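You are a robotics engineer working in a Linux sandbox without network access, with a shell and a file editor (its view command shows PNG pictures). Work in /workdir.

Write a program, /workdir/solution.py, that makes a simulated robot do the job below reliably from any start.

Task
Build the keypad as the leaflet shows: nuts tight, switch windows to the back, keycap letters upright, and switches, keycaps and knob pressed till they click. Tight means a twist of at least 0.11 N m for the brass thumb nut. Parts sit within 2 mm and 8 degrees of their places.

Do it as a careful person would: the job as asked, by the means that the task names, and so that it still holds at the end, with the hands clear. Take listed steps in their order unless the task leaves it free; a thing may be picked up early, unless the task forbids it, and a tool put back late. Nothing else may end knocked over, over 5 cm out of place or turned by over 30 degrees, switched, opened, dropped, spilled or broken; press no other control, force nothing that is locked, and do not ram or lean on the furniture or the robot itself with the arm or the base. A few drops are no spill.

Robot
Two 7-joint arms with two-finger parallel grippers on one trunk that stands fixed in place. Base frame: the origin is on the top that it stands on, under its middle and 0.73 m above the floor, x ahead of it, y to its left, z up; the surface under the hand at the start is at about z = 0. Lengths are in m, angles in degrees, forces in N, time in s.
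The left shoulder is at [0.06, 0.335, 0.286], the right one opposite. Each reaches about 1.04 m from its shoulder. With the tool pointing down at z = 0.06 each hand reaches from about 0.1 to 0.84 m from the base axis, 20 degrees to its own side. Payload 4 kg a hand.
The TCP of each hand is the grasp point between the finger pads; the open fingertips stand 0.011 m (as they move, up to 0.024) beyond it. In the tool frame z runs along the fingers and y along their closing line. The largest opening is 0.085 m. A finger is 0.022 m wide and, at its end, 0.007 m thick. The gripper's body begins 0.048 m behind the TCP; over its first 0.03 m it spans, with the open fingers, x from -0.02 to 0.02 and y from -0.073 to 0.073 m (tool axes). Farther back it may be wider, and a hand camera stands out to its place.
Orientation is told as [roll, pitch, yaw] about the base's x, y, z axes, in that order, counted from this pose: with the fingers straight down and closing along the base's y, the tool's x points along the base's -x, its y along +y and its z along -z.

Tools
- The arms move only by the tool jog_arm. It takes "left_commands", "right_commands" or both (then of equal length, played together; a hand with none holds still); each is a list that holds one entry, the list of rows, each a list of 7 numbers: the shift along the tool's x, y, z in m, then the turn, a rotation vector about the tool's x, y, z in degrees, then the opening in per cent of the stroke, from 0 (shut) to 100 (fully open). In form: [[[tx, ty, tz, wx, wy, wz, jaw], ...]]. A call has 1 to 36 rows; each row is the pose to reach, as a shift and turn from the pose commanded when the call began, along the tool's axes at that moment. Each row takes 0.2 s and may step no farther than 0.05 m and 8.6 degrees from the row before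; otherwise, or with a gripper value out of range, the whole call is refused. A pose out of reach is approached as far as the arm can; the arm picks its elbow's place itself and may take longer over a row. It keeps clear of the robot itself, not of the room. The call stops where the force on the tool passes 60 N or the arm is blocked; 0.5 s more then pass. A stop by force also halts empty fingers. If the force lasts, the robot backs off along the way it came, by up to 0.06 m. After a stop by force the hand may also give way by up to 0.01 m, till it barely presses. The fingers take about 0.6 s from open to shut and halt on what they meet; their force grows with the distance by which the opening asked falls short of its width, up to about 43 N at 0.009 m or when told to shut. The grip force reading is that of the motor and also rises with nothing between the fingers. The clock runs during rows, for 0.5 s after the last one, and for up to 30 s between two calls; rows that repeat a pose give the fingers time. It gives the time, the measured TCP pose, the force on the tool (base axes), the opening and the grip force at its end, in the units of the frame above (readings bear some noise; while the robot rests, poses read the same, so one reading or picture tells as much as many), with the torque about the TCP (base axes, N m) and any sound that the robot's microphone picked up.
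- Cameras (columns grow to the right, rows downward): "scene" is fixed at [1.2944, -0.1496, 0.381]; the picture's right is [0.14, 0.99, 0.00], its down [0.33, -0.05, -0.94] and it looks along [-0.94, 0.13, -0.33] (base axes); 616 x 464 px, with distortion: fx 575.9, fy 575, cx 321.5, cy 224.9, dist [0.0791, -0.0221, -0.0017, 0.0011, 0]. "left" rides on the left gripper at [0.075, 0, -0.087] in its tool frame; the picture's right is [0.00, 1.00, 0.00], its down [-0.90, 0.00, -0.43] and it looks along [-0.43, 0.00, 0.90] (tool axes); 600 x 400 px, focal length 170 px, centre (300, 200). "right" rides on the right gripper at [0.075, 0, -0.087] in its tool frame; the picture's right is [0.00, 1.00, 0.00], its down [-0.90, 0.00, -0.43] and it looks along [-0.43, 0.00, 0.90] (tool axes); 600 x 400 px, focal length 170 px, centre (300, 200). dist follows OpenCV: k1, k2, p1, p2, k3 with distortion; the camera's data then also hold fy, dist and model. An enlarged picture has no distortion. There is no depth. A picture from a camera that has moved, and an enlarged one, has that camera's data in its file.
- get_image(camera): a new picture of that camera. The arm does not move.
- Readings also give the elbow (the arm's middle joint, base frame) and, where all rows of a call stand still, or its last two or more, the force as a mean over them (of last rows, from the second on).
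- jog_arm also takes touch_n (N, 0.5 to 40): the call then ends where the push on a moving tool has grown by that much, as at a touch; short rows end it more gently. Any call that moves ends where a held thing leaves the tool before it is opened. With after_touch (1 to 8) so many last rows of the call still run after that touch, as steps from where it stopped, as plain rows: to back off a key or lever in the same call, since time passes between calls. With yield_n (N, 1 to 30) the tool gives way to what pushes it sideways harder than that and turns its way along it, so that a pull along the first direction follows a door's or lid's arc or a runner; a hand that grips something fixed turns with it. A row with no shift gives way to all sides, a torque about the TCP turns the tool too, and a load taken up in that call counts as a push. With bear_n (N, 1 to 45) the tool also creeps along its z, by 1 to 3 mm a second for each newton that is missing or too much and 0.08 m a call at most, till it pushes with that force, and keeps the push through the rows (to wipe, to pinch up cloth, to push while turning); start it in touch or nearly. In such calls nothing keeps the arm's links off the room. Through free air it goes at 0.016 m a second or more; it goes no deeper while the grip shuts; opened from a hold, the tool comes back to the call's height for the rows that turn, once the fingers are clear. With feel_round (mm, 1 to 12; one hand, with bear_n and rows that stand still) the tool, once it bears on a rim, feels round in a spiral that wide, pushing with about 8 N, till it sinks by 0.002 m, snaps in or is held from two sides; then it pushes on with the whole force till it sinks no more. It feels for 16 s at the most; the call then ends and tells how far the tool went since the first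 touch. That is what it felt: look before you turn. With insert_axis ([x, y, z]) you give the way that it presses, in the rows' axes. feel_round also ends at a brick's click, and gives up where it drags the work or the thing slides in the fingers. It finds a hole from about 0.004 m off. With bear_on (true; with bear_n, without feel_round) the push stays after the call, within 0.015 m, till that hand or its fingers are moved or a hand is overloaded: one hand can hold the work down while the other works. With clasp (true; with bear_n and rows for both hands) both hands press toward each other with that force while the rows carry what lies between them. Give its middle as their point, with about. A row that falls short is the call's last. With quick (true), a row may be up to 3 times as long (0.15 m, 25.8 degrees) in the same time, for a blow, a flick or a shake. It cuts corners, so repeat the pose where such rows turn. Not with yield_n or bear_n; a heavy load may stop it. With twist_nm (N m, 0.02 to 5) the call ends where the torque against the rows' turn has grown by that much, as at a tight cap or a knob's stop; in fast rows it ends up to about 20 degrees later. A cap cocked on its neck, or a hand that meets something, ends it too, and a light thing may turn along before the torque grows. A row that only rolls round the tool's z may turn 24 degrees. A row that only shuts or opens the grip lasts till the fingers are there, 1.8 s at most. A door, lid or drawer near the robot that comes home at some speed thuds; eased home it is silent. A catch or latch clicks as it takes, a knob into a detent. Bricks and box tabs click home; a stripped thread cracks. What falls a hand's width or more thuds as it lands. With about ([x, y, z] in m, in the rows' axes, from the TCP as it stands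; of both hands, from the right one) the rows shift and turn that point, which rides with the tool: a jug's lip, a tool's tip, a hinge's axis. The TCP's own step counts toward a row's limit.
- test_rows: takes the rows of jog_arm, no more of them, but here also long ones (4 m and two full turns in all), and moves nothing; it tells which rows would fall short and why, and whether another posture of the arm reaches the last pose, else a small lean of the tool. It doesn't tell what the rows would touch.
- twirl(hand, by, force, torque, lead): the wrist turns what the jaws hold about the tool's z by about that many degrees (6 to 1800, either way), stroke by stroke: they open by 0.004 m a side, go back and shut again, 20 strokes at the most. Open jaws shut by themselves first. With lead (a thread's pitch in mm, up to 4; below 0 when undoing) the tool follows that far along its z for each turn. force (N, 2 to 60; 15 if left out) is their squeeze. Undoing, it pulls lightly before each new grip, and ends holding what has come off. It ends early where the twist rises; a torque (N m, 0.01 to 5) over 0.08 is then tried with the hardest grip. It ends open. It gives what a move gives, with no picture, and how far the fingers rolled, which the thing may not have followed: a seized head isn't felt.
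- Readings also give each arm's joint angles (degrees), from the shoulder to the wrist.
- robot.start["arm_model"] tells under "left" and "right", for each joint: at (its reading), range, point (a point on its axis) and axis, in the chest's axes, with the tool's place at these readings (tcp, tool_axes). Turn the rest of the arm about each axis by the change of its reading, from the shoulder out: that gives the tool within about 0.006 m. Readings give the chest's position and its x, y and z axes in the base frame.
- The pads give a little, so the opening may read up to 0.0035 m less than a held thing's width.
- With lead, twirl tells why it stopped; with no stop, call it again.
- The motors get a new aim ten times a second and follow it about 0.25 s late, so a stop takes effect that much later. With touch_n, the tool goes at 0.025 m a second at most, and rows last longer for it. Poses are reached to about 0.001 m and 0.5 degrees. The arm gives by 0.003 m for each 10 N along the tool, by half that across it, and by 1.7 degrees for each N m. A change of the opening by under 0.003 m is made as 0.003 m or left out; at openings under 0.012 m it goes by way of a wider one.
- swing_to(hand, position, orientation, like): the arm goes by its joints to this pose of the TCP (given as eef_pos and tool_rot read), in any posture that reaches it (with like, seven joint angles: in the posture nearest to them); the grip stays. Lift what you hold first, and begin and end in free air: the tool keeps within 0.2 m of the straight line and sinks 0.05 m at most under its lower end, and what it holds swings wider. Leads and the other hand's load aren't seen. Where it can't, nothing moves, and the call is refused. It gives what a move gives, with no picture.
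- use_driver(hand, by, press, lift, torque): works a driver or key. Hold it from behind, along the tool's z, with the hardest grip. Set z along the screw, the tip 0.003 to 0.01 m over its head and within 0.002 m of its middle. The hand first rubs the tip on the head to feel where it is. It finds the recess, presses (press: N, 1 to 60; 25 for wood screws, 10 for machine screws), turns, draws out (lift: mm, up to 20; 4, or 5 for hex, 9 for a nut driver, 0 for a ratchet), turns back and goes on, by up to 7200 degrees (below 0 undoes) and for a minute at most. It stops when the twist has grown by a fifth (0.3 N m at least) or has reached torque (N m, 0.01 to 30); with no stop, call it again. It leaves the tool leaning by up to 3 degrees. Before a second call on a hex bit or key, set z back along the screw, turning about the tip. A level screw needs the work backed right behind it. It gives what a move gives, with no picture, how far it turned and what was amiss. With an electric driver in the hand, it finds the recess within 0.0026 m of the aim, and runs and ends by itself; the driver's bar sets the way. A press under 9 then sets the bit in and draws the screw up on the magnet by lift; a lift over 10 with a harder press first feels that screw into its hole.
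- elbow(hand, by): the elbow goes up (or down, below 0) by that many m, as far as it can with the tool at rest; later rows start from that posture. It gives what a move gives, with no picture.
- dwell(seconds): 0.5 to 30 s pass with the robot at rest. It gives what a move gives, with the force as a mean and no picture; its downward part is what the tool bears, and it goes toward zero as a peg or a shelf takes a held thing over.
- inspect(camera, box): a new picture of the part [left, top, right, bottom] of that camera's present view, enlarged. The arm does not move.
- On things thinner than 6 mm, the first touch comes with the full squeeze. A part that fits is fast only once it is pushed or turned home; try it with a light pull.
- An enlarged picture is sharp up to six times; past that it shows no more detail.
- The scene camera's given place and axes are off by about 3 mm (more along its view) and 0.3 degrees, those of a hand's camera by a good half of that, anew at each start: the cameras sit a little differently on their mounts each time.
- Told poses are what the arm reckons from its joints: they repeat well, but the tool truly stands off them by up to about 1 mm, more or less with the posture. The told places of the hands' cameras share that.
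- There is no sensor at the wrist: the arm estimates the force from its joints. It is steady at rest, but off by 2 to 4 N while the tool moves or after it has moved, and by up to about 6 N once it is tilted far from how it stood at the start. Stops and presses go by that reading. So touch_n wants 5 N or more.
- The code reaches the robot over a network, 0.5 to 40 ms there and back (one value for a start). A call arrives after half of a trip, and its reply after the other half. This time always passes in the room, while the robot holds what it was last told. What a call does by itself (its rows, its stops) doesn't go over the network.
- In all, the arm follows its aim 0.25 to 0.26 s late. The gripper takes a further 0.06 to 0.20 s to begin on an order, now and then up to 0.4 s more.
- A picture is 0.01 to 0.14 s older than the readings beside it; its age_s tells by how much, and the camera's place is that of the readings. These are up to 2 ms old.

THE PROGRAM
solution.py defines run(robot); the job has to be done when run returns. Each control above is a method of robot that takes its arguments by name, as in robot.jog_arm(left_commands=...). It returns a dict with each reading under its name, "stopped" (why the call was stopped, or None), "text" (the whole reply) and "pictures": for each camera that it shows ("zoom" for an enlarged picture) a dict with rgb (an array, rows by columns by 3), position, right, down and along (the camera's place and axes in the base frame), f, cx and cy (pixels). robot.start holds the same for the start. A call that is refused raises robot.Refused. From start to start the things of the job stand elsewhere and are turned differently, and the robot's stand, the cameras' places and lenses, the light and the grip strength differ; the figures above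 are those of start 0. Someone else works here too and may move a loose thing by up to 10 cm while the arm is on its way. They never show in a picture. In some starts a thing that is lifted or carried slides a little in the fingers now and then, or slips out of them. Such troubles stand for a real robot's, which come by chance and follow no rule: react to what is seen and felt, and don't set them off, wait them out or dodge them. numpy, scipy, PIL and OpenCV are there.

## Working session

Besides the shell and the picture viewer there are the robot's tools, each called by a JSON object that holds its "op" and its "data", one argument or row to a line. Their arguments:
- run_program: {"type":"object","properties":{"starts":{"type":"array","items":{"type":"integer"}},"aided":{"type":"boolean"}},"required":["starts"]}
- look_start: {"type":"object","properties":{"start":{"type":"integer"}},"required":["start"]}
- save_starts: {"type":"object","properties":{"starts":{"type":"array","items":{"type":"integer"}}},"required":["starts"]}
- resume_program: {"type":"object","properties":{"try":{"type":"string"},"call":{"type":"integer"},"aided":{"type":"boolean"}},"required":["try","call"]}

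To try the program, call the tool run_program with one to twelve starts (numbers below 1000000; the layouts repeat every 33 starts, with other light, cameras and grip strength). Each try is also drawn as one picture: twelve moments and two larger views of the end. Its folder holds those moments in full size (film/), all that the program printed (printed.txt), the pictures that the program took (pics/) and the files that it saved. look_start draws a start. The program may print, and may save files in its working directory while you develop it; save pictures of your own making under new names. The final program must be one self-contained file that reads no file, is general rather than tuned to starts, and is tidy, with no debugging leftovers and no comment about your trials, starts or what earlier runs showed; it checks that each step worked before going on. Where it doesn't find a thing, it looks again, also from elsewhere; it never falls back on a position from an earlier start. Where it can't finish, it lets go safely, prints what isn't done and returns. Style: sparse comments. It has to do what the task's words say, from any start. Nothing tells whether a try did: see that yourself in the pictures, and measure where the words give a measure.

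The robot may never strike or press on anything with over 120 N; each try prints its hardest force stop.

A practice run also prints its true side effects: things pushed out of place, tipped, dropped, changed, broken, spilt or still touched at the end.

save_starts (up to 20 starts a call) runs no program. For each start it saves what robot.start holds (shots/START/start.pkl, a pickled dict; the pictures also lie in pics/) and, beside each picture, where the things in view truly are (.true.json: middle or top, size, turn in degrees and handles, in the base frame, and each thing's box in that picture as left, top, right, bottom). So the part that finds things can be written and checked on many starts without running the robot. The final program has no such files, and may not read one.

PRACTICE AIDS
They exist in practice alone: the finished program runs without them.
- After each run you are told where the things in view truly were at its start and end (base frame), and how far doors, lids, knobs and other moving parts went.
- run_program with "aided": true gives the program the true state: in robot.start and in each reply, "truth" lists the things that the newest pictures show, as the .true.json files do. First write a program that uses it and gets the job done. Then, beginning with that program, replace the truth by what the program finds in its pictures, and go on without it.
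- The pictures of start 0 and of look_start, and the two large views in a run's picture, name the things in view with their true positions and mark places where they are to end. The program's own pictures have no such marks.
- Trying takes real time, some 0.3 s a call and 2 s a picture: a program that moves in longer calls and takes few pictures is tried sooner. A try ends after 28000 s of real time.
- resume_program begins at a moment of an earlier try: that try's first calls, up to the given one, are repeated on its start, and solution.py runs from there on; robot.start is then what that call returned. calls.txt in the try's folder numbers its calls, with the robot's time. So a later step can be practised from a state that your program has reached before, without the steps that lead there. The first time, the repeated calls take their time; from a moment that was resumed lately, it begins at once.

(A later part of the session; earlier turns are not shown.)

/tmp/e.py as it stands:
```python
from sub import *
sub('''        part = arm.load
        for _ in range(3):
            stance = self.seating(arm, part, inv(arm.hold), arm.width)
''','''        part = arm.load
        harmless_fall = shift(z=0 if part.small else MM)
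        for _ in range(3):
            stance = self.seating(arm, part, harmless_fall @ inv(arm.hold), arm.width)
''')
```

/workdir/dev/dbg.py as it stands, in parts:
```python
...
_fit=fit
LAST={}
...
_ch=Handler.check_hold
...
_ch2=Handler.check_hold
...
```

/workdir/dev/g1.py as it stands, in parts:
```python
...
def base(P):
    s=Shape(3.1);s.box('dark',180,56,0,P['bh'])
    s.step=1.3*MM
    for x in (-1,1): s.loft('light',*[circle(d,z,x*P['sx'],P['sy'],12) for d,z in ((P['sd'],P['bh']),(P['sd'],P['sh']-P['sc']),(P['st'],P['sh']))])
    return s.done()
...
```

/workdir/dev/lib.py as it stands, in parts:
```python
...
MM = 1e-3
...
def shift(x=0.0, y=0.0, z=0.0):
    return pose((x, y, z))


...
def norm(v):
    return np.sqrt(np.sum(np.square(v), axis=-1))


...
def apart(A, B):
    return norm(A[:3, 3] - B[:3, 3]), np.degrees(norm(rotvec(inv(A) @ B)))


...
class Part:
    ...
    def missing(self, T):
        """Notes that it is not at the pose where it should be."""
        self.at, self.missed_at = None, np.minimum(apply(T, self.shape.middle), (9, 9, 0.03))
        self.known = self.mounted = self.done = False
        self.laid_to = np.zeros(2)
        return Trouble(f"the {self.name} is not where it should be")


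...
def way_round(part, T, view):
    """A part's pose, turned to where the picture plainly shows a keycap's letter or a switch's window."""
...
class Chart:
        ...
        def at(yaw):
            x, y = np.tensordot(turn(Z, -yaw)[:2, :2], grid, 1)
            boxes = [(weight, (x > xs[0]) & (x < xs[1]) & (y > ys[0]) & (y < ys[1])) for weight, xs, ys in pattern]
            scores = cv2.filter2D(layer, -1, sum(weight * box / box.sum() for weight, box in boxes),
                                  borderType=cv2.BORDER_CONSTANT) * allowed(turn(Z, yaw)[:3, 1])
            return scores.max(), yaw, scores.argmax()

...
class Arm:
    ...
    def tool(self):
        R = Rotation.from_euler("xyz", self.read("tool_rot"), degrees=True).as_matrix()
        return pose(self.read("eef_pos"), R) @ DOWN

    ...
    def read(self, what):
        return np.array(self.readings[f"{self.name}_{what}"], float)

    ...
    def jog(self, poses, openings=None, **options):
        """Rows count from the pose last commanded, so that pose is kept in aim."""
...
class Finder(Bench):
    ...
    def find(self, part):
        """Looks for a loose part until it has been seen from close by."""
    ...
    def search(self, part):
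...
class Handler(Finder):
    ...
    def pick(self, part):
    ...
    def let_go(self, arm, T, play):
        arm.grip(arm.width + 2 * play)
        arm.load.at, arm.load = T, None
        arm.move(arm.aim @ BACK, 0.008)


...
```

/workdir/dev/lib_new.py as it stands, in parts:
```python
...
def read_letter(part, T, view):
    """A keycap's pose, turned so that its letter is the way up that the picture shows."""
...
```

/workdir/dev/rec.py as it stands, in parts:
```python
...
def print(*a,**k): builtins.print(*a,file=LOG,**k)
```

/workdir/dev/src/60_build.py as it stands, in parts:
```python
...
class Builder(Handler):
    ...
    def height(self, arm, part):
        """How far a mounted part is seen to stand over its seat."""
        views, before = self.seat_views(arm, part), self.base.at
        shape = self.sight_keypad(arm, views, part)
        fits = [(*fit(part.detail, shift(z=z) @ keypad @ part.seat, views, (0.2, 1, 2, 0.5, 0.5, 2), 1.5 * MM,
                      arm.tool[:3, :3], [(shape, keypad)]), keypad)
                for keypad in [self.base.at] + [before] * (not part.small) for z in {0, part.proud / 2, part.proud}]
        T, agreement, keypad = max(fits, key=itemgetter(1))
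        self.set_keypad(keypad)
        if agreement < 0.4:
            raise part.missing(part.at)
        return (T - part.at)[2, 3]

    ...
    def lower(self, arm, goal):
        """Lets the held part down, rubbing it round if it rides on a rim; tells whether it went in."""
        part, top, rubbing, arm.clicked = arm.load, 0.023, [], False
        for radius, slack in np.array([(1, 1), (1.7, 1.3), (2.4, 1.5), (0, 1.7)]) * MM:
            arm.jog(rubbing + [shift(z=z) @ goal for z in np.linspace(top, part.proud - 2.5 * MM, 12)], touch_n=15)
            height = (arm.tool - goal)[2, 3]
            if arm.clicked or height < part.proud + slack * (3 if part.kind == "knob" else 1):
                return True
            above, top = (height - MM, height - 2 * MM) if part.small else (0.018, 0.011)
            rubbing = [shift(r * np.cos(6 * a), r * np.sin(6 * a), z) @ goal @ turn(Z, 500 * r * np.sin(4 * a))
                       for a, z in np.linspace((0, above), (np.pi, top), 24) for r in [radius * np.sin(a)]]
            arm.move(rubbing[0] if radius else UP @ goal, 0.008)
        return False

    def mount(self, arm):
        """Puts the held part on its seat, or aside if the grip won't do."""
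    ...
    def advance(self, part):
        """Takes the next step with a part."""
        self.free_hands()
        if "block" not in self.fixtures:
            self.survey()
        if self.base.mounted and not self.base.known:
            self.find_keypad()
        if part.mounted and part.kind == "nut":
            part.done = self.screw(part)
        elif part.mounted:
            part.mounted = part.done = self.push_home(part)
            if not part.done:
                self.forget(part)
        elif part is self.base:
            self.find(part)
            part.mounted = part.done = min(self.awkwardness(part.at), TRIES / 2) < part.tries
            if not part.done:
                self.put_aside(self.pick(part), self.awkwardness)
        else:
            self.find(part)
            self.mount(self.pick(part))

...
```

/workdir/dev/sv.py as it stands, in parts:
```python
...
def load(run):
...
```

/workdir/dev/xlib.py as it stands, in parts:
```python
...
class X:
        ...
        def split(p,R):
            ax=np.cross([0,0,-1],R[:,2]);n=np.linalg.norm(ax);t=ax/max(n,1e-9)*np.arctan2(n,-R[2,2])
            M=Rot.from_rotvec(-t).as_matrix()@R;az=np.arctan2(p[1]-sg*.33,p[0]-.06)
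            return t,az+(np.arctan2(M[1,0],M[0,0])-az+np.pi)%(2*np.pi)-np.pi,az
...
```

View /workdir/dev/m.png

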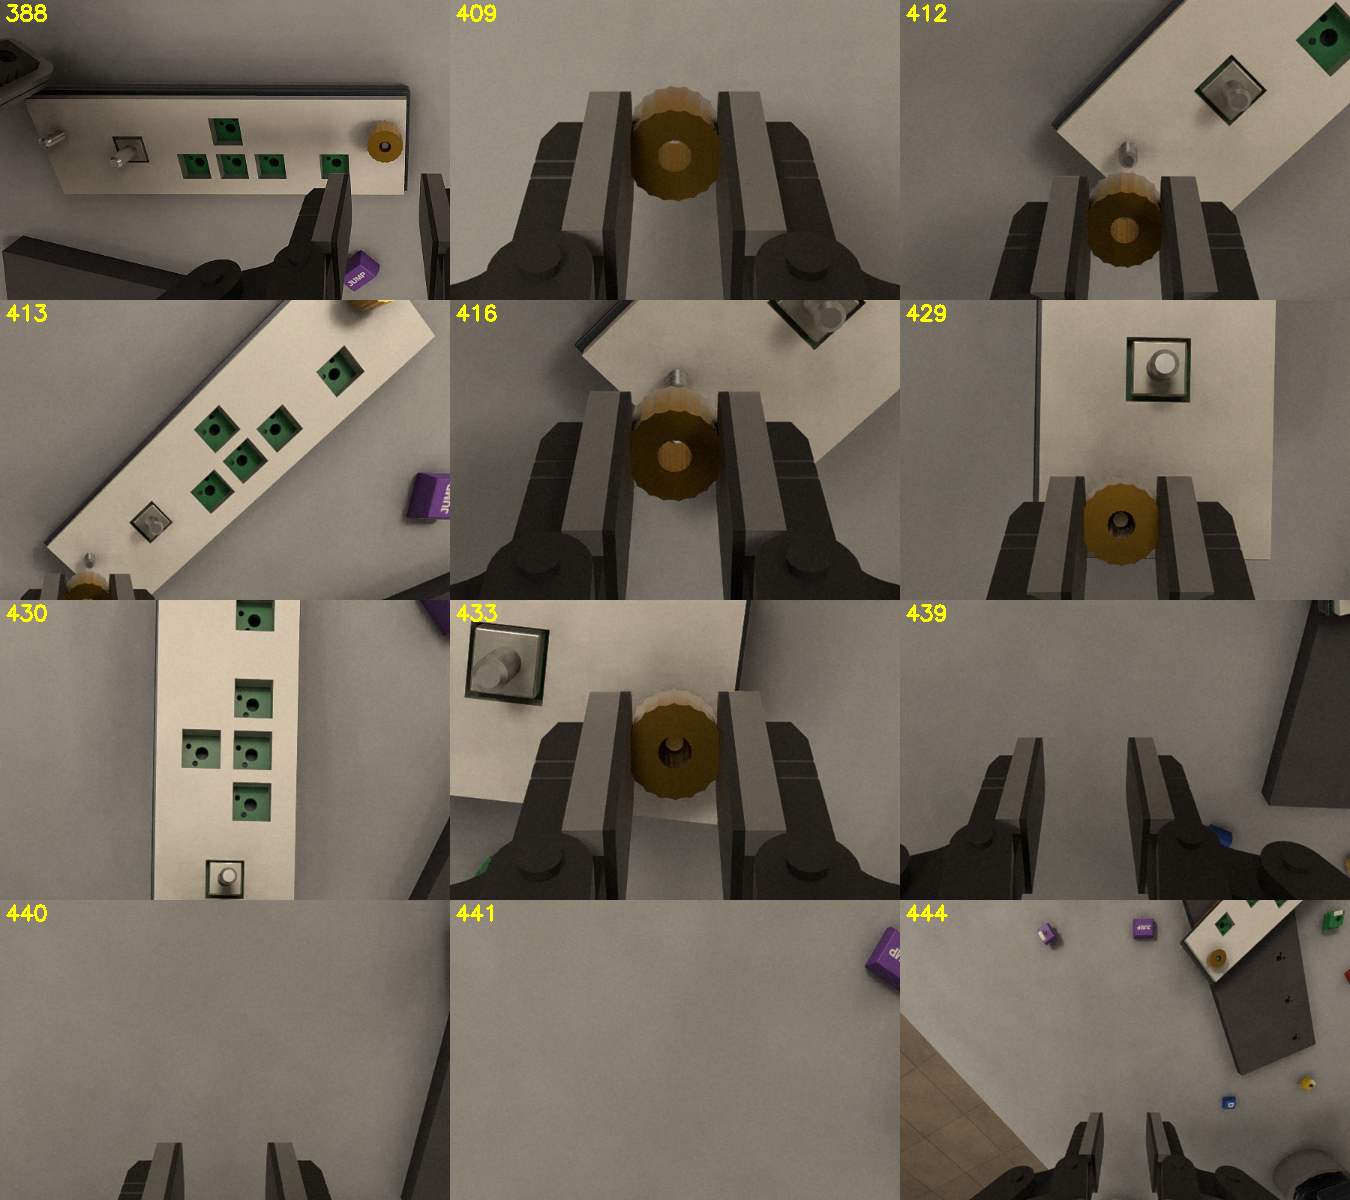

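```bash
cd /workdir/dev; cat build.sh; cat dbg.py; echo ------; cat rec.py; echo ------; cat case.py; echo -----; cat e.py; echo ----; grep -n -i "nut\|proud" src/15_parts.py src/00_head.py
```

```text
#!/bin/bash
# build.sh [extra.py ...]: concatenates src/*.py (+ extras) into solution.py and dev/lib.py
cd /workdir/dev
python3 - "$@" <<'P'
import glob,sys
s='\n\n\n'.join(open(f).read().strip('\n') for f in sorted(glob.glob('src/*.py')))+'\n'
open('lib.py','w').write(s)
for f in sys.argv[1:]: s+='\n\n'+open(f).read()
compile(s,'s','exec')
open('../solution.py','w').write(s)
P
OUT=''
_fit=fit
LAST={}
def fit(shape,guess,views,*a,**k):
    r=_fit(shape,guess,views,*a,**k)
    if not(LAST and LAST['views'] is views and LAST['shape'] is shape and LAST['ag']>r[1]): LAST.update(shape=shape,guess=guess,views=views,T=r[0],ag=r[1],screens=k.get('screens',()))
    return r
def hook(cls,name,after):
    f=getattr(cls,name)
    def g(s,*a,**k):
        t0=time.process_time();r=None
        try: r=f(s,*a,**k);return r
        except Trouble as e: r=e;raise
        finally:
            try: msg=after(s,r,*a)
            except Exception as e: msg='?'+repr(e)
            if name in('locate','identify','review','check_hold','sight_keypad','height') and LAST: overlay(OUT+'o%d%s'%(s.robot.n,'h'*(name=='height')))
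            if msg is not None: print('#%d t%.0f/%.0f'%(s.robot.n,s.arms[0].readings['clock'],time.time()-T0),name,msg,'!! %s'%r if isinstance(r,Trouble) else '','cpu%.0f'%(time.process_time()-t0) if time.process_time()-t0>4 else '')
    setattr(cls,name,g)
def fitmsg(R=np.eye(3)):
    L=LAST;m=L['shape'].middle
    return 'ag%.2f d%s r%s'%(L['ag'],np.round(R.T@(apply(L['T'],m)-apply(L['guess'],m))/MM,1),np.round(np.degrees(R.T@rotvec(L['T']@inv(L['guess']))),1))
def pz(T): return '%s y%.0f t%.0f'%(np.round(T[:3,3]/MM,1),heading(T),angle(T[:3,2],Z)) if T is not None else 'None'
def st(r): return '%s c%.1f lean%.0f pitch%.0f tip%s'%(r.arm.name[0],r.cost,angle((r.at@r.grip)[:3,2],-Z),angle(r.grip[:3,2],-Z),np.round(apply(r.grip,fingertip(r.width)*Z)/MM,1)) if isinstance(r,Stance) else ''
hook(Finder,'survey',lambda s,r:'%d spots'%len(s.spots))
hook(Finder,'locate',lambda s,r,p,v:p.name+' '+pz(r))
hook(Finder,'identify',lambda s,r,c,pt,v:r[0].name+' '+pz(r[1]) if r else 'nothing %s %s'%(c[0].paint,pt))
hook(Finder,'review',lambda s,r,a,p:p.name+' '+pz(p.at)+' ag%.2f'%LAST['ag'])
hook(Handler,'plan',lambda s,r,p:p.name+' '+st(r))
_ch=Handler.check_hold
def ch(s,a,*x):
    g=a.tool@a.hold;_ch(s,a,*x);T=a.tool@a.hold;LAST.update(shape=a.load.detail,guess=g,T=T,ag=_fit(a.load.detail,T,LAST['views'],[.01]*6)[1])
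Handler.check_hold=ch
hook(Handler,'check_hold',lambda s,r,a,*_:'w%.1f '%(a.opening/MM)+fitmsg(a.tool[:3,:3]))
hook(Builder,'height',lambda s,r,a,p:p.name+' %.2f '%(r/MM)+fitmsg())
hook(Builder,'poke',lambda s,r,t,*_:st(t))
_ti=Arm.tighten
def ti(s,d):
    r=_ti(s,d);print('#%d'%s.robot.n,'  twirl',[l[:70] for l in s.robot.log[-2][2]['text'].split('\n') if not l.startswith(('left','right','chest','clock'))]);return r
Arm.tighten=ti
hook(Builder,'awkwardness',lambda s,r,T:'%.1f %s'%(r,pz(T)))
hook(Handler,'put_aside',lambda s,r,a,*_:'')
hook(Builder,'sight_keypad',lambda s,r,a,*_:pz(s.base.at)+' '+fitmsg())
hook(Builder,'press',lambda s,r,a:'%s F%s'%(a.clicked,a.read('contact_force')))
_jog=Arm.jog
def jog(s,poses,*x,**o):
    r=_jog(s,poses,*x,**o)
    if o.get('touch_n')==15 and s.load or r['stopped'] or 'heard' in r['text'] and 'snap' not in r['text']: print('#%d'%s.robot.n,'  jog err',np.round((inv(poses[-1])@s.tool)[:3,3]/MM,1),'F',s.read('contact_force')@s.tool[:3,:3],str(r['stopped'])[:40],[l for l in r['text'].split('\n') if 'heard' in l])
    return r
Arm.jog=jog
def overlay(name,size=520):
    L=LAST;ims=[]
    for v in L['views'][:4]:
        sh,T=L['shape'],L['T'];m=match_edges(sh,T,v,3,L['screens']);ok=(np.abs(edge_terms(sh,T,v,m)[0])<1.5)&(m[3]>.2)
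        px=v.project(apply(T,sh.at[m[0]]));c=np.clip(v.project(apply(T,sh.corners)),0,v.size);lo,hi=c.min(0)-25,c.max(0)+25;s=size/(hi-lo).max()
        im=cv2.warpAffine(v.rgb*(.75+.25*v.free[...,None]),np.array([[s,0,-lo[0]*s],[0,s,-lo[1]*s]]),tuple(np.int32((hi-lo)*s)))
        im=np.uint8(np.clip((im/200)**.75*255,0,255))[...,::-1].copy()
        for p,o in zip((px-lo)*s,ok): cv2.circle(im,tuple(np.int32(p*16)),20,(255,255,0) if o else (255,0,255),-1,cv2.LINE_AA,4)
        ims.append(np.pad(im,((0,size+1-im.shape[0]),(0,0),(0,0))))
    cv2.imwrite(name+'.jpg',np.hstack(ims))
_call=Arm.call
def call(s,*a,**k):
    try: return _call(s,*a,**k)
    except Trouble: print('#%d'%s.robot.n,'LOST in',a[0],'w%.1f'%(s.opening/MM),'z%.0f'%(s.tool[2,3]/MM),'left the tool' in s.readings['text']);raise
Arm.call=call
hook(Builder,'push_home',lambda s,r,p:'%s %s'%(p.name,r))
_ch2=Handler.check_hold
def ch2(s,a,*x):
    _ch2(s,a,*x);T=a.tool@a.hold
    if apart(T,read_letter(a.load,T,LAST['views'][0]))[1]>10: print('#%d'%s.robot.n,'LETTER DIFFERS',a.load.name)
Handler.check_hold=ch2
def attempt(s,step,*a):
    try: step(*a)
    except (Trouble,s.robot.Refused) as e: print('#%d'%s.robot.n,'TROUBLE',getattr(a[0],'name','') if a else '',':',e)
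    except (ValueError,cv2.error): print('#%d'%s.robot.n,'TROUBLE bug');traceback.print_exc(limit=-3,file=LOG)
Builder.attempt=attempt
hook(Handler,'shove',lambda s,r,p:p.name+' '+pz(p.at))
hook(Finder,'compare',lambda s,r,a,p:'%s q%.2f d%s'%(p.name,r[1],np.round((r[0]-p.at)[:3,3]/MM,1)) if p.mounted else None)
------
import pickle,time,traceback
np.set_printoptions(precision=2,suppress=True,linewidth=200)
T0=time.time();LIMIT=6500
class TimeUp(BaseException): pass
class Rec:
    def __init__(s,r):
        s.prefix=None
        if r.start['clock']>0:
            import sys;sys.path.insert(0,'/workdir/dev');from rp import Replay
            a,n=open('/workdir/dev/resume.txt').read().split();s.prefix=(a,int(n));r=Hybrid(Replay(a),int(n),r)
        s.r=r;s.start=r.start;s.Refused=r.Refused;s.log=[];s.n=0
    def __getattr__(s,n):
        f=getattr(s.r,n)
        def g(**k):
            s.n+=1
            if time.time()-T0>LIMIT: raise TimeUp()
            try: r=f(**k)
            except s.Refused as e: s.log.append((n,k,str(e)));raise
            s.log.append((n,k,{**r,'pictures':{c:{a:b for a,b in p.items() if a!='rgb'} for c,p in r.get('pictures',{}).items()}}));s.last=r
            return r
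        return g
    def save(s): pickle.dump((s.start,s.log,s.prefix),open('rec.pkl','wb'))
def show(a,tag=''):
    r=a.readings
    extra=[l for l in r['text'].split('\n') if not l.startswith(('left_','right_','chest','clock','left joints allow','right joints allow'))]
    print(tag,'#%d'%a.robot.n,'t',r['clock'],a.tool[:3,3]/MM,'F',a.read('contact_force'),'w %.1f'%(a.opening/MM),a.read('grasp_force'),[e[:200].split(": the force on the tool ch")[0] for e in extra])
def truth(B,*names):
    T={}
    for c in ('scene','left','right'):
        for t in B.robot.get_image(camera=c)['truth']: T[t['name'],tuple(t['centre'])]=t
    for t in T.values():
        if any(n in t['name'] for n in names): print('   truth',t['name'],t['centre'],t['yaw'],t['tilt'],t['foot_top_z'])
    return list(T.values())
NAMES={'base':'keypad base','board':'keypad circuit board','plate':'switch plate','nut':'brass thumb nut','knob':'volume knob'}
def tname(p): return NAMES.get(p.kind) or p.name.replace('switch','key switch')
class Hybrid:
    def __init__(s,old,n,new): s.old,s.N,s.new,s.start=old,n,new,old.start;s.Refused=old.Refused=new.Refused
    def __getattr__(s,name): return getattr(s.old if s.old.n<s.N else s.new,name)
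import builtins,os
LOG=None if os.getcwd().endswith('dev') else open('log.txt','w',buffering=1)
def print(*a,**k): builtins.print(*a,file=LOG,**k)
------
CASES=[];VIEWS=[]
_pic=Arm.picture
def pic(s,*a):
    v=_pic(s,*a);v.rec=(s.robot.n,s.mount,s.white,s.tool,s.opening);VIEWS.append(v.rec);return v
Arm.picture=pic
def keep_case(cls,name):
    f=getattr(cls,name)
    def enc(s,x):
        if isinstance(x,Part): return ('P',s.parts.index(x))
        if isinstance(x,Arm): return ('A',s.arms.index(x))
        if isinstance(x,View): return ('V',x.rec)
        if isinstance(x,(list,tuple)): return ('L',[enc(s,y) for y in x])
        return ('O',None if isinstance(x,Shape) or callable(x) else str(x) if isinstance(x,Exception) else x)
    def g(s,*a):
        c=dict(name=name,n=s.robot.n,args=enc(s,a),fixtures=dict(s.fixtures),area=s.area,readings={k:v for k,v in s.arms[0].readings.items() if k not in('pictures','arm_model','text')},
               spots=[vars(p) for p in s.spots],tried=list(s.tried) if name in('plan','travel','park','put_aside') else [],
               parts=[{k:getattr(p,k) for k in('at','missed_at','laid_to','known','mounted','done')} for p in s.parts],
               arms=[{**{k:getattr(m,k) for k in('mount','white','aim','asked','busy','hold','width','empty')},'load':m.load and s.parts.index(m.load)} for m in s.arms])
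        k=len(VIEWS);r=None
        try: r=f(s,*a);return r
        except Trouble as e: r=e;raise
        finally:
            if name not in('travel','park','put_aside') or isinstance(r,Trouble):
                CASES.append({**c,'views':VIEWS[k:],'result':enc(s,r) if name!='plan' else ('O',bool(r)),'after':[p.at for p in s.parts],'holds':[m.hold for m in s.arms]})
    setattr(cls,name,g)
for _n in('locate','identify','review','check_hold','sight_keypad','height','plan','travel','park','put_aside','compare'): keep_case(Builder,_n)
_save=Rec.save
def save(s): _save(s);pickle.dump(CASES,open('cases.pkl','wb'))
Rec.save=save
-----
def run(robot):
    B=Builder(Rec(robot))
    try: B.build();B.finish()
    except (Exception,TimeUp): traceback.print_exc(limit=-3,file=LOG)
    finally:
        builtins.print('NOT DONE',[p.name for p in B.parts if not p.done][:2]);B.robot.save()
----
src/15_parts.py:57:def nut_shape():
src/15_parts.py:124:    proud is how far it stands over its seat before it is pressed or screwed down.
src/15_parts.py:127:    def __init__(self, name, paint, shape, seat, grips, proud=0, tilts=(0,), twins=(np.eye(4),)):
src/15_parts.py:129:        self.seat, self.proud, self.small = pose(np.array(seat) * MM), proud * MM, bool(shape.half[0] < 0.02)
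src/15_parts.py:188:    nut_grips = pinches(16.2, (0,), (0, 0, 7), (2, 5), any_pitch, (1.5, 3, 5.5), OFFSETS)
src/15_parts.py:195:        # The first nut may drag the plate round; about the right stud, the encoder in its window soon stops that.
src/15_parts.py:196:        *[Part(f"{side} nut", "brass", nut_shape(), (*stud, plate_top), nut_grips, 4.4, (0, 90, 180), round_twins)
src/00_head.py:1:"""Builds the keypad: board, plate, two thumb nuts, five switches, five keycaps, knob.
```

```bash
cd /workdir/dev; python3 - <<'E'
s=open('dbg.py').read()
s=s.replace("g=a.tool@a.hold;_ch(s,a,*x);T=a.tool@a.hold;LAST.update(shape=a.load.detail,guess=g,T=T,ag=_fit(a.load.detail,T,LAST['views'],[.01]*6)[1])",
"g=a.tool@a.hold;r=_ch(s,a,*x);T=a.tool@a.hold;LAST.update(shape=a.load.detail,guess=g,T=T,ag=_fit(a.load.detail,T,LAST['views'],[.01]*6)[1]);return r")
s=s.replace("    _ch2(s,a,*x);T=a.tool@a.hold\n    if apart(T,read_letter(a.load,T,LAST['views'][0]))[1]>10: print('#%d'%s.robot.n,'LETTER DIFFERS',a.load.name)\n",
"    r=_ch2(s,a,*x);T=a.tool@a.hold\n    if apart(T,way_round(a.load,T,r))[1]>10: print('#%d'%s.robot.n,'LETTER DIFFERS',a.load.name)\n    return r\n")
open('dbg.py','w').write(s)
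E
bash build.sh rec.py dbg.py case.py e.py; sed -n 40,70p src/15_parts.py; sed -n 150,203p src/15_parts.py; grep -n "def pinches" -A22 src/*.py | cut -d- -f3- | head -40
cd ..; python3 - <<'E'
import glob,re
# all first-touch heights for nuts in dev logs
import collections
seqs=[]
for f in sorted(glob.glob('runs/0[3-6]*/log.txt')):
    L=open(f).read().split('\n');cur=None;seq=[]
    for l in L:
        if ' plan ' in l:
            if seq and 'nut' in cur: seqs.append((f.split('/')[1],cur.split(' plan ')[1],seq))
            cur=l;seq=[]
        m=re.search(r'jog err \[(.*?)\] F \[(.*?)\]',l)
        if m and cur and (not seq or seq[-1]!='H'): seq.append((l.split()[0],[float(x) for x in m[1].split()],round(float(m[2].split()[2]))))
        if ' height ' in l and seq and seq[-1]!='H': seq.append('H')
print(len(seqs),collections.Counter(len(s[2]) for s in seqs))
for s in seqs:
    if len(s[2])>2: print(s)
E
```

```text
def plate_shape():
    shape = Shape(3.1)
    shape.box("shade", 176, 52, 0, 5, top="light")
    for hole in [ENCODER, *KEYS.values()]:
        shape.opening("light", oblong(14.1, 14.1, 5, *hole))
    for hole in STUDS:
        shape.opening("light", circle(5, 5, *hole, 12))
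    return shape.done()


def block_shape():
    shape = Shape(3.1)
    shape.box("dark", 236, 95, 0, 14)
    shape.above(13)
    return shape.done()


def nut_shape():
    shape = Shape(1.3)
    shape.loft("metal", circle(15.85, 0), circle(15.85, 12), top="brass")
    shape.opening("metal", circle(5.4, 12))
    shape.opening("metal", circle(7.4, 0), -Z)
    return shape.done()


def switch_shape(colour):
    shape = Shape(1.3)
    shape.loft(colour, circle(1, 0, sides=6), circle(3.8, 1.6, sides=6), circle(3.8, 3, sides=6))
    shape.loft(colour, oblong(11.5, 11.5, 3), oblong(13.9, 13.9, 4.6), oblong(13.9, 13.9, 7.8))
    shape.box(colour, 15.6, 15.6, 7.8, 8.6)
    shape.loft(colour, oblong(14.3, 14.3, 8.6), oblong(12.7, 12.7, 14))
        return pose((*-apply(T, self.shape.middle)[:2], -self.foot(T))) @ T

    def foot(self, T):
        return apply(T, self.shape.corners)[:, 2].min()

    @property
    def middle(self):
        return apply(self.at, self.shape.middle)

    @property
    def found_anew(self):
        return self.missed_at is not None and norm((self.middle - self.missed_at)[:2]) < (2 if self.small else 4) * MM

    def missing(self, T):
        """Notes that it is not at the pose where it should be."""
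        self.at, self.missed_at = None, np.minimum(apply(T, self.shape.middle), (9, 9, 0.03))
        self.known = self.mounted = self.done = False
        self.laid_to = np.zeros(2)
        return Trouble(f"the {self.name} is not where it should be")


def kit():
    """The base, then the parts in the leaflet's order."""
    slants, any_pitch = range(-60, 61, 10), range(-180, 180, 10)
    round_twins = [turn(Z, a) for a in range(0, 360, 15)]
    plate_top = BASE_TOP + 1.6 + 5

    def by_sides(width, height, half, depths):
        return [grip for x in range(-75, 76, 15)
                for grip in pinches(width, (0, 180), (x, 0, height), (8, half), slants, depths, (0, -7, 7), abs(x) / 25)]

    def cap_grips(wider):
        return [grip for yaws, more in (((0, 180), 0), ((90, 270), wider))
                for grip in pinches(17.45 + more, yaws, (0, 0, 2.6), (7, 1.6), any_pitch, (0.5, 1.6, 3.5, 6), OFFSETS)]

    # At yaw 0 the hand hides the board's long end from its camera.
    board_grips = [grip for yaw in SQUARE for grip in
                   pinches(11.8, (yaw,), (*ENCODER, 5), (5.5, 2.5), slants, (0, 1, 2.4), OFFSETS, 4 * (yaw == 0))]
    nut_grips = pinches(16.2, (0,), (0, 0, 7), (2, 5), any_pitch, (1.5, 3, 5.5), OFFSETS)
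    switch_grips = (pinches(15.6, SQUARE, (0, 0, 11), (6, 1.5), (0,), (2.2,), OFFSETS)
                    + pinches(15.6, SQUARE, (0, 0, 8.4), (7, 0.3), any_pitch, (2, 4, 6), OFFSETS))
    return [
        Part("base", "dark", base_shape(), (0, 0, 0), by_sides(56, 8, 5, (2, 5.5))),
        Part("board", "green", board_shape(), (0, 0, BASE_TOP), board_grips),
        Part("plate", "light", plate_shape(), (0, 0, BASE_TOP + 1.6), by_sides(52, 3, 2, (2.3, 4))),
        # The first nut may drag the plate round; about the right stud, the encoder in its window soon stops that.
        *[Part(f"{side} nut", "brass", nut_shape(), (*stud, plate_top), nut_grips, 4.4, (0, 90, 180), round_twins)
          for side, stud in zip(HANDS[::-1], STUDS[::-1])],
        *[Part(f"{colour} switch", colour, switch_shape(colour), (*key, plate_top - 7.8), switch_grips, 1.2, (0, 30, 104, 142))
          for colour, key in KEYS.items()],
        *[Part(f"{colour} keycap", colour, cap_shape(colour), (*key, plate_top + 6.1),
               cap_grips(4.76 * (colour == "purple")), 1.7, (0, 105, 180)) for colour, key in KEYS.items()],
        Part("knob", "metal", knob_shape(), (*ENCODER, plate_top + 2.1),
             pinches(20.8, (0,), (0, 0, 9), (2, 6), any_pitch, (2, 4, 7), OFFSETS), 1.7, (0, 90, 180), round_twins)]
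src/15_parts.py:106:def pinches(width, yaws, centre, face, pitches, depths, offsets=(0,), extra=0.0):
    """Grips on two opposite faces of the given half sizes: tool pose, width and cost of each."""
    points = np.array([(u, 0, v) for u in np.linspace(-1, 1, 9) * face[0] for v in np.linspace(-1, 1, 7) * face[1]]) * MM
    tip, grips = fingertip(width * MM), []
    for pitch, depth, offset in itertools.product(pitches, depths, offsets):
        tool = turn(Y, pitch) @ DOWN @ shift(offset * MM, 0, depth * MM - tip)
        x, _, z = apply(inv(tool), points).T
        held = np.mean((np.abs(x) < 0.0105) & (z < tip))
        cost = extra + 3 * (1 - held) + abs(offset) / 8 + abs(wrap(pitch, 90)) / 30
        if held > 0.2:
            grips += [(pose(np.array(centre) * MM) @ turn(Z, yaw) @ tool, width * MM, cost) for yaw in yaws]
    return grips


class Part:
    """seat is its place on the base, at is where it was last seen, known is whether that was from close by.

    tilts are the ways it can lie, from upright to the worst; twins are the turns that leave it the same;
    proud is how far it stands over its seat before it is pressed or screwed down.
    """

    def __init__(self, name, paint, shape, seat, grips, proud=0, tilts=(0,), twins=(np.eye(4),)):
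        self.name, self.kind, self.paint, self.shape = name, name.split()[-1], paint, shape
210 Counter({2: 185, 3: 18, 1: 2, 4: 1, 8: 1, 10: 1, 6: 1, 5: 1})
('030_start41', 'left nut r c0.8 lean0 pitch0 tip[0.  0.  1.5]  ', [('#184', [-0.2, 0.2, -7.0], -9), ('#186', [0.1, -0.1, -2.8], -5), 'H'])
('031_start33', 'right nut l c0.7 lean0 pitch0 tip[0.  0.  1.5]  ', [('#256', [0.9, -0.2, -7.5], -12), ('#258', [0.1, 0.3, -1.7], -3), 'H'])
('031_start49', 'right nut l c0.7 lean0 pitch0 tip[0.  0.  1.5]  ', [('#342', [-0.3, -0.3, -6.3], -9), ('#344', [0.2, -0.5, -2.2], -4), 'H'])
('031_start95', 'right nut r c1.5 lean10 pitch10 tip[-0.5  0.   4. ]  ', [('#465', [1.3, 0.6, -5.1], -10), ('#467', [1.3, 0.6, -5.1], -11), ('#469', [0.4, -0.1, -5.2], -12), ('#471', [0.0, -0.3, -5.1], -12)])
('031_start95', 'right nut r c0.7 lean0 pitch0 tip[0.  0.  1.5]  ', [('#590', [0.7, 0.1, -8.0], -13), ('#592', [0.6, 0.4, -7.8], -14), ('#594', [0.3, 0.7, -7.8], -15), ('#596', [0.3, 0.6, -7.7], -13), ('#605', [0.3, -0.2, -7.3], -14), ('#607', [-0.3, -0.2, -6.4], -11), ('#609', [0.0, -0.3, -2.3], -3), 'H'])
('032_start111', 'left nut r c0.4 lean2 pitch0 tip[0.  0.  1.5]  ', [('#255', [-0.5, -0.8, -8.0], 0), ('#257', [1.4, 0.1, -4.4], -8), ('#259', [0.1, -0.3, -4.4], -7), ('#261', [-0.1, 0.3, -4.2], -6), ('#270', [0.4, -0.4, -5.7], -2), ('#272', [-1.0, -0.2, -5.5], -11), ('#274', [-0.7, -0.5, -5.5], -11), ('#276', [-0.6, -0.5, -5.5], -11), ('#285', [0.3, 0.3, -3.4], -10), 'H'])
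('032_start113', 'left nut l c0.8 lean0 pitch0 tip[0.  0.  1.5]  ', [('#345', [0.4, -0.2, -3.6], -6), ('#347', [0.3, -0.3, -3.6], -7), 'H'])
('032_start114', 'right nut l c1.2 lean0 pitch0 tip[0.  0.  1.5]  ', [('#249', [-0.6, 0.3, -6.0], -12), ('#251', [-0.2, -0.1, -1.7], -5), 'H'])
('032_start118', 'right nut r c0.7 lean0 pitch0 tip[0.  0.  1.5]  ', [('#281', [-0.3, -0.0, -5.4], -3), ('#283', [0.0, -0.2, -2.0], -17), 'H'])
('032_start122', 'left nut l c0.6 lean0 pitch0 tip[0.  0.  1.5]  ', [('#236', [0.5, 0.2, -3.6], -5), ('#238', [0.2, 0.1, -3.6], -6), 'H'])
('033_start124', 'left nut l c0.9 lean0 pitch0 tip[0.  0.  1.5]  ', [('#226', [-0.0, -0.3, -7.0], -12), ('#228', [0.4, 0.1, -2.2], -4), 'H'])
('033_start126', 'left nut r c0.8 lean0 pitch0 tip[0.  0.  1.5]  ', [('#193', [0.8, -0.1, -7.4], -12), ('#195', [0.4, 0.2, -3.1], -6), 'H'])
('034_start136', 'left nut r c1.4 lean0 pitch0 tip[0.  0.  1.5]  ', [('#247', [0.9, -0.4, -6.8], -10), ('#249', [0.2, 0.0, -2.6], -4), 'H'])
('034_start140', 'left nut r c0.8 lean0 pitch0 tip[0.  0.  1.5]  ', [('#246', [0.2, -0.4, -7.1], -13), ('#248', [0.1, -0.3, -2.1], -5), 'H'])
('034_start142', 'left nut l c0.9 lean0 pitch0 tip[0.  0.  1.5]  ', [('#200', [0.0, 0.2, -6.7], -10), ('#202', [-0.3, 0.2, -2.3], -3), 'H'])
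('037_start209', 'left nut r c0.9 lean0 pitch0 tip[0.  0.  1.5]  ', [('#166', [-0.6, -0.2, -6.7], -14), ('#168', [-0.1, -0.2, -2.5], -7), 'H'])
('037_start209', 'right nut l c0.8 lean0 pitch0 tip[0.  0.  1.5]  ', [('#258', [0.2, 0.2, -6.5], -10), ('#260', [0.2, 0.2, -2.4], -7), 'H'])
('047_start243', 'left nut r c0.7 lean0 pitch0 tip[0.  0.  1.5]  ', [('#262', [0.2, 0.6, -6.8], -1), ('#264', [0.3, 0.2, -6.5], -14), ('#266', [0.7, -0.1, -6.5], -14), ('#268', [-0.2, 0.6, -5.4], -10), ('#277', [-0.1, 0.1, -2.4], -7), 'H'])
('049_start273', 'left nut l c0.9 lean0 pitch0 tip[0.  0.  1.5]  ', [('#351', [-0.1, 0.1, -6.1], -10), ('#353', [0.1, 0.1, -1.9], -3), 'H'])
('060_start260', 'right nut l c0.8 lean0 pitch0 tip[0.  0.  1.5]  ', [('#173', [0.1, -0.0, -3.6], -5), ('#175', [0.2, -0.1, -3.6], -6), 'H'])
('060_start268', 'left nut r c0.8 lean0 pitch0 tip[0.  0.  1.5]  ', [('#387', [-0.3, -0.1, -6.4], -9), ('#389', [0.4, -0.4, -2.2], -5), 'H'])
('060_start272', 'left nut r c1.4 lean10 pitch10 tip[-0.5  0.   4. ]  ', [('#310', [1.0, -0.1, -4.5], -9), ('#312', [0.8, -0.0, -4.6], -8), ('#314', [0.2, -0.2, -4.2], -10), ('#316', [0.2, -0.1, -4.1], -9), 'H'])
('060_start274', 'left nut l c0.8 lean0 pitch0 tip[0.  0.  1.5]  ', [('#337', [0.8, -0.1, -5.7], -9), ('#339', [0.1, 0.4, -0.1], 0), 'H'])
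```

```bash
cd /workdir; grep -B9 -A8 -E "^#310 " runs/060_start272/log.txt | cut -c1-170; echo; grep -B9 -A10 -E "^#465 " runs/031_start95/log.txt | cut -c1-170; echo; python3 - <<'E'
import glob,re
import collections,numpy as np
seqs=[]
for f in sorted(glob.glob('runs/0[3-6]*/log.txt')):
    L=open(f).read().split('\n');cur=None;seq=[]
    for l in L:
        if ' plan ' in l:
            if seq and 'nut' in cur: seqs.append((f.split('/')[1],cur.split(' plan ')[1],seq))
            cur=l;seq=[]
        m=re.search(r'jog err \[(.*?)\] F \[(.*?)\]',l)
        if m and cur and (not seq or seq[-1]!='H'): seq.append((l.split()[0],[float(x) for x in m[1].split()],round(float(m[2].split()[2]))))
        if ' height ' in l and seq and seq[-1]!='H': seq.append('H')
D=collections.defaultdict(list)
for a,b,s in seqs:
    if s[-1]=='H': D[re.search(r'pitch.*',b)[0]].append(-s[-2][1][2]-2.5)
for k,v in D.items(): print(k,len(v),np.round(np.percentile(v,[0,5,25,50,75,95,100]),1))
E
```

```text
#282 t374/603 sight_keypad [337.1 152.1  -0. ] y18 t0 ag0.92 d[-1.2  0.4 -0. ] r[ 0.   0.  -1.3]  
#287 t377/605 sight_keypad [336.9 152.2  -0. ] y18 t0 ag0.93 d[-0.2  0.2 -0. ] r[ 0.   0.  -0.1]  
#287 t377/605 height right nut -0.42 ag0.93 d[ 0.   0.  -0.4] r[-0.1 -0.1 -0.2]  
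#292 t386/611 identify left nut [753.1 -38.2   0. ] y6 t0  
#292 t386/612 plan left nut r c1.4 lean10 pitch10 tip[-0.5  0.   4. ]  
#296 t390/614 review left nut [753.2 -38.1   0. ] y5 t0 ag0.97  
#301 t397/618 check_hold w16.0 ag0.81 d[ 0.4 -0.1 -0.5] r[ 0.  -1.5 -0. ]  
#306 t404/624 sight_keypad [338. 152.  -0.] y18 t0 ag0.93 d[ 1.1 -0.2 -0. ] r[-0.  -0.   0.2]  
#309 t406/626 check_hold w16.0 ag0.72 d[ 0.2  0.1 -0.2] r[ 0.  -0.1  0. ]  
#310   jog err [ 1.  -0.1 -4.5] F [-0.    0.11 -8.58] None []
#312   jog err [ 0.8 -0.  -4.6] F [ 1.53 -0.6  -8.26] None []
#314   jog err [ 0.2 -0.2 -4.2] F [ 1.96 -0.11 -9.5 ] None []
#316   jog err [ 0.2 -0.1 -4.1] F [ 1.68 -0.3  -8.84] None []
#322 t440/680 sight_keypad [337.1 151.4  -0. ] y18 t0 ag0.97 d[-0.9 -0.6  0. ] r[-0.  -0.   0.4]  
#322 t440/680 height left nut 3.33 ag0.95 d[-0.1 -0.2  1.1] r[-0.1  0.   0.1]  
#325 t448/686 poke r c0.6 lean15 pitch15 tip[ 72.  -47.    6.9]  
#331 t460/694 sight_keypad [336.1 150.8  -0. ] y18 t0 ag0.96 d[-1.  -0.6 -0. ] r[-0.  -0.  -0.2]  
#331 t460/694 height left nut 5.33 ag0.93 d[-0.   0.   0.9] r[ 0.1 -0.  -0.3]  

#438 t542/965 sight_keypad [595.4   9.5  -0. ] y-110 t0 ag0.96 d[ 1.7 -0.7 -0. ] r[ 0.  0. -0.]  
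#438 t542/965 height left nut 0.21 ag0.91 d[-0.1 -0.1  0.2] r[-0.1 -0.1  0.2]  
#445 t556/1014 identify yellow keycap [332.2 240.5   0. ] y-164 t0  
#448 t562/1019 identify right nut [ 790.9 -102.1    0. ] y-1 t0  
#448 t562/1019 plan right nut r c1.5 lean10 pitch10 tip[-0.5  0.   4. ]  
#452 t568/1023 review right nut [ 791.2 -102.     0. ] y-1 t0 ag0.96  
#457 t574/1029 check_hold w16.0 ag0.80 d[ 0.7 -0.2 -0.3] r[-0.  -1.8 -0. ]  
#461 t579/1034 sight_keypad [595.6   9.   -0. ] y-110 t0 ag0.90 d[ 0.1 -0.5  0. ] r[-0.  0.  0.]  
#464 t580/1036 check_hold w16.0 ag0.67 d[-0.3 -0.4 -0.2] r[-0.1 -0.1 -0. ]  
#465   jog err [ 1.3  0.6 -5.1] F [ 0.87 -0.91 -9.62] None []
#467   jog err [ 1.3  0.6 -5.1] F [  2.4   -0.02 -10.94] None []
#469   jog err [ 0.4 -0.1 -5.2] F [  1.3   -0.03 -11.68] None []
#471   jog err [ 0.  -0.3 -5.1] F [  1.47   0.13 -12.36] None []
#476 t612/1103 sight_keypad [590.5   6.7  -0. ] y-109 t0 ag0.52 d[-5.  -2.3  0. ] r[0.  0.  1.6]  
#479 t614/1107 check_hold w16.0 ag0.61 d[-0.5 -0.   1.4] r[ -0.3 -11.8  -0.1]  
#483 t618/1112 check_hold w16.0 ag0.61 d[-0.4 -0.4 -0.3] r[-0.  0. -0.]  
#486 t624/1118 put_aside   
#489 t628/1121 identify right nut [514.5  90.3   0. ] y-6 t0  
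#489 t628/1121 plan right nut r c0.6 lean0 pitch0 tip[0.  0.  1.5]  
#493 t631/1124 review right nut [514.4  90.4   0. ] y-2 t0 ag0.95  

pitch0 tip[0.  0.  1.5]   189 [-2.4 -0.6 -0.2  0.1  0.3  0.8  1.1]
pitch10 tip[-0.5  0.   4. ]   8 [-0.3  0.   0.6  0.8  0.8  1.4  1.6]
pitch10 tip[0.5 0.  4. ]   5 [-0.7 -0.7 -0.6 -0.3 -0.3  0.6  0.8]
pitch0 tip[-2.5  0.   1.5]   2 [-0.7 -0.6 -0.4 -0.   0.3  0.5  0.6]
pitch0 tip[-6.   0.   1.5]   1 [0. 0. 0. 0. 0. 0. 0.]
pitch0 tip[2.5 0.  1.5]   2 [-0.6 -0.5 -0.2  0.2  0.6  0.9  1. ]
```

```bash
cd /workdir/dev; python3 - <<'E'
f='src/60_build.py';s=open(f).read()
def sub(a,b):
    global s
    assert s.count(a)==1,a
    s=s.replace(a,b)
sub('''                return True
            above, top =''','''                return True
            # A nut is never lifted off again: its thread may have caught, and the keypad would come along.
            if part.kind == "nut" and not radius:
                return True
            above, top =''')
sub('''rubbing it round if it rides on a rim; tells whether it went in."""''','''rubbing it round if it rides on a rim; tells whether to let go of it."""''')
sub('''for z in {0, part.proud / 2, part.proud}]''','''for z in {k * part.proud for k in (0, 0.5, 1, 2)}]''')
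sub('''            self.find(part)
            self.mount(self.pick(part))
''','''            self.find(part)
            seat = self.base.at @ part.seat
            if part.kind == "nut" and norm((part.at - seat)[:2, 3]) < 4 * MM and part.at[2, 2] > 0.95:
                part.at, part.mounted = seat, True
            else:
                self.mount(self.pick(part))
''')
open(f,'w').write(s)
E
cat > nuttest.py <<'E'
MODE={}
_lower=Builder.lower
def lower(s,arm,goal):
    p=arm.load
    if p.kind!='nut' or p.name in MODE or abs(s.robot.start['left_eef_pos'][0]-X305)<1e-4: return _lower(s,arm,goal)
    rng=np.random.default_rng(int(abs(goal[0,3])*1e6));MODE[p.name]=1
    if p.name=='right nut':
        a=rng.uniform(0,6.3);r=rng.uniform(1.2,2.4);print('INJECT ride',r)
        goal[:2,3]+=r*MM*np.array([np.cos(a),np.sin(a)])
        arm.jog([shift(z=z) @ goal for z in np.linspace(0.023, p.proud - 2.5 * MM, 12)], touch_n=15)
        return True
    r=_lower(s,arm,goal);print('INJECT lost on stud');s.let_go(arm,s.base.at@p.seat,MM);raise p.missing(p.at)
Builder.lower=lower
_np=Builder.next_part
def nxt(s):
    p=_np(s);return p if p and s.parts.index(p)<5 else None
Builder.next_part=nxt
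E
python3 - <<'E'
import pickle,glob,json
print(json.load(open('/workdir/runs/063_start305/pics/000_left.json')))
E
ls ../shots | head -50 | tr '\n' ' '
```

```text
{'position': [0.3881, 0.2833, 0.3837], 'right': [0.0019, 1.0, -0.0002], 'down': [0.9015, -0.0016, 0.4329], 'along': [0.4329, -0.001, -0.9015], 'f': 169.8, 'cx': 300.0, 'cy': 200.0, 'age_s': 0.036}
0 1 10 11 12 13 14 15 16 17 18 19 2 20 21 22 23 24 25 26 27 28 29 3 30 31 32 4 5 6 7 8 9 
```

```bash
cd /workdir/dev; sed -i "s/abs(s.robot.start\['left_eef_pos'\]\[0\]-X305)<1e-4/norm(np.array(s.robot.start['pictures']['left']['position'])-[0.3881,0.2833,0.3837])<0.004/" nuttest.py; bash build.sh rec.py dbg.py case.py nuttest.py e.py; tail -25 ../solution.py | head -8
```

```text
MODE={}
_lower=Builder.lower
def lower(s,arm,goal):
    p=arm.load
    if p.kind!='nut' or p.name in MODE or norm(np.array(s.robot.start['pictures']['left']['position'])-[0.3881,0.2833,0.3837])<0.004: return _lower(s,arm,goal)
    rng=np.random.default_rng(int(abs(goal[0,3])*1e6));MODE[p.name]=1
    if p.name=='right nut':
        a=rng.uniform(0,6.3);r=rng.uniform(1.2,2.4);print('INJECT ride',r)
```

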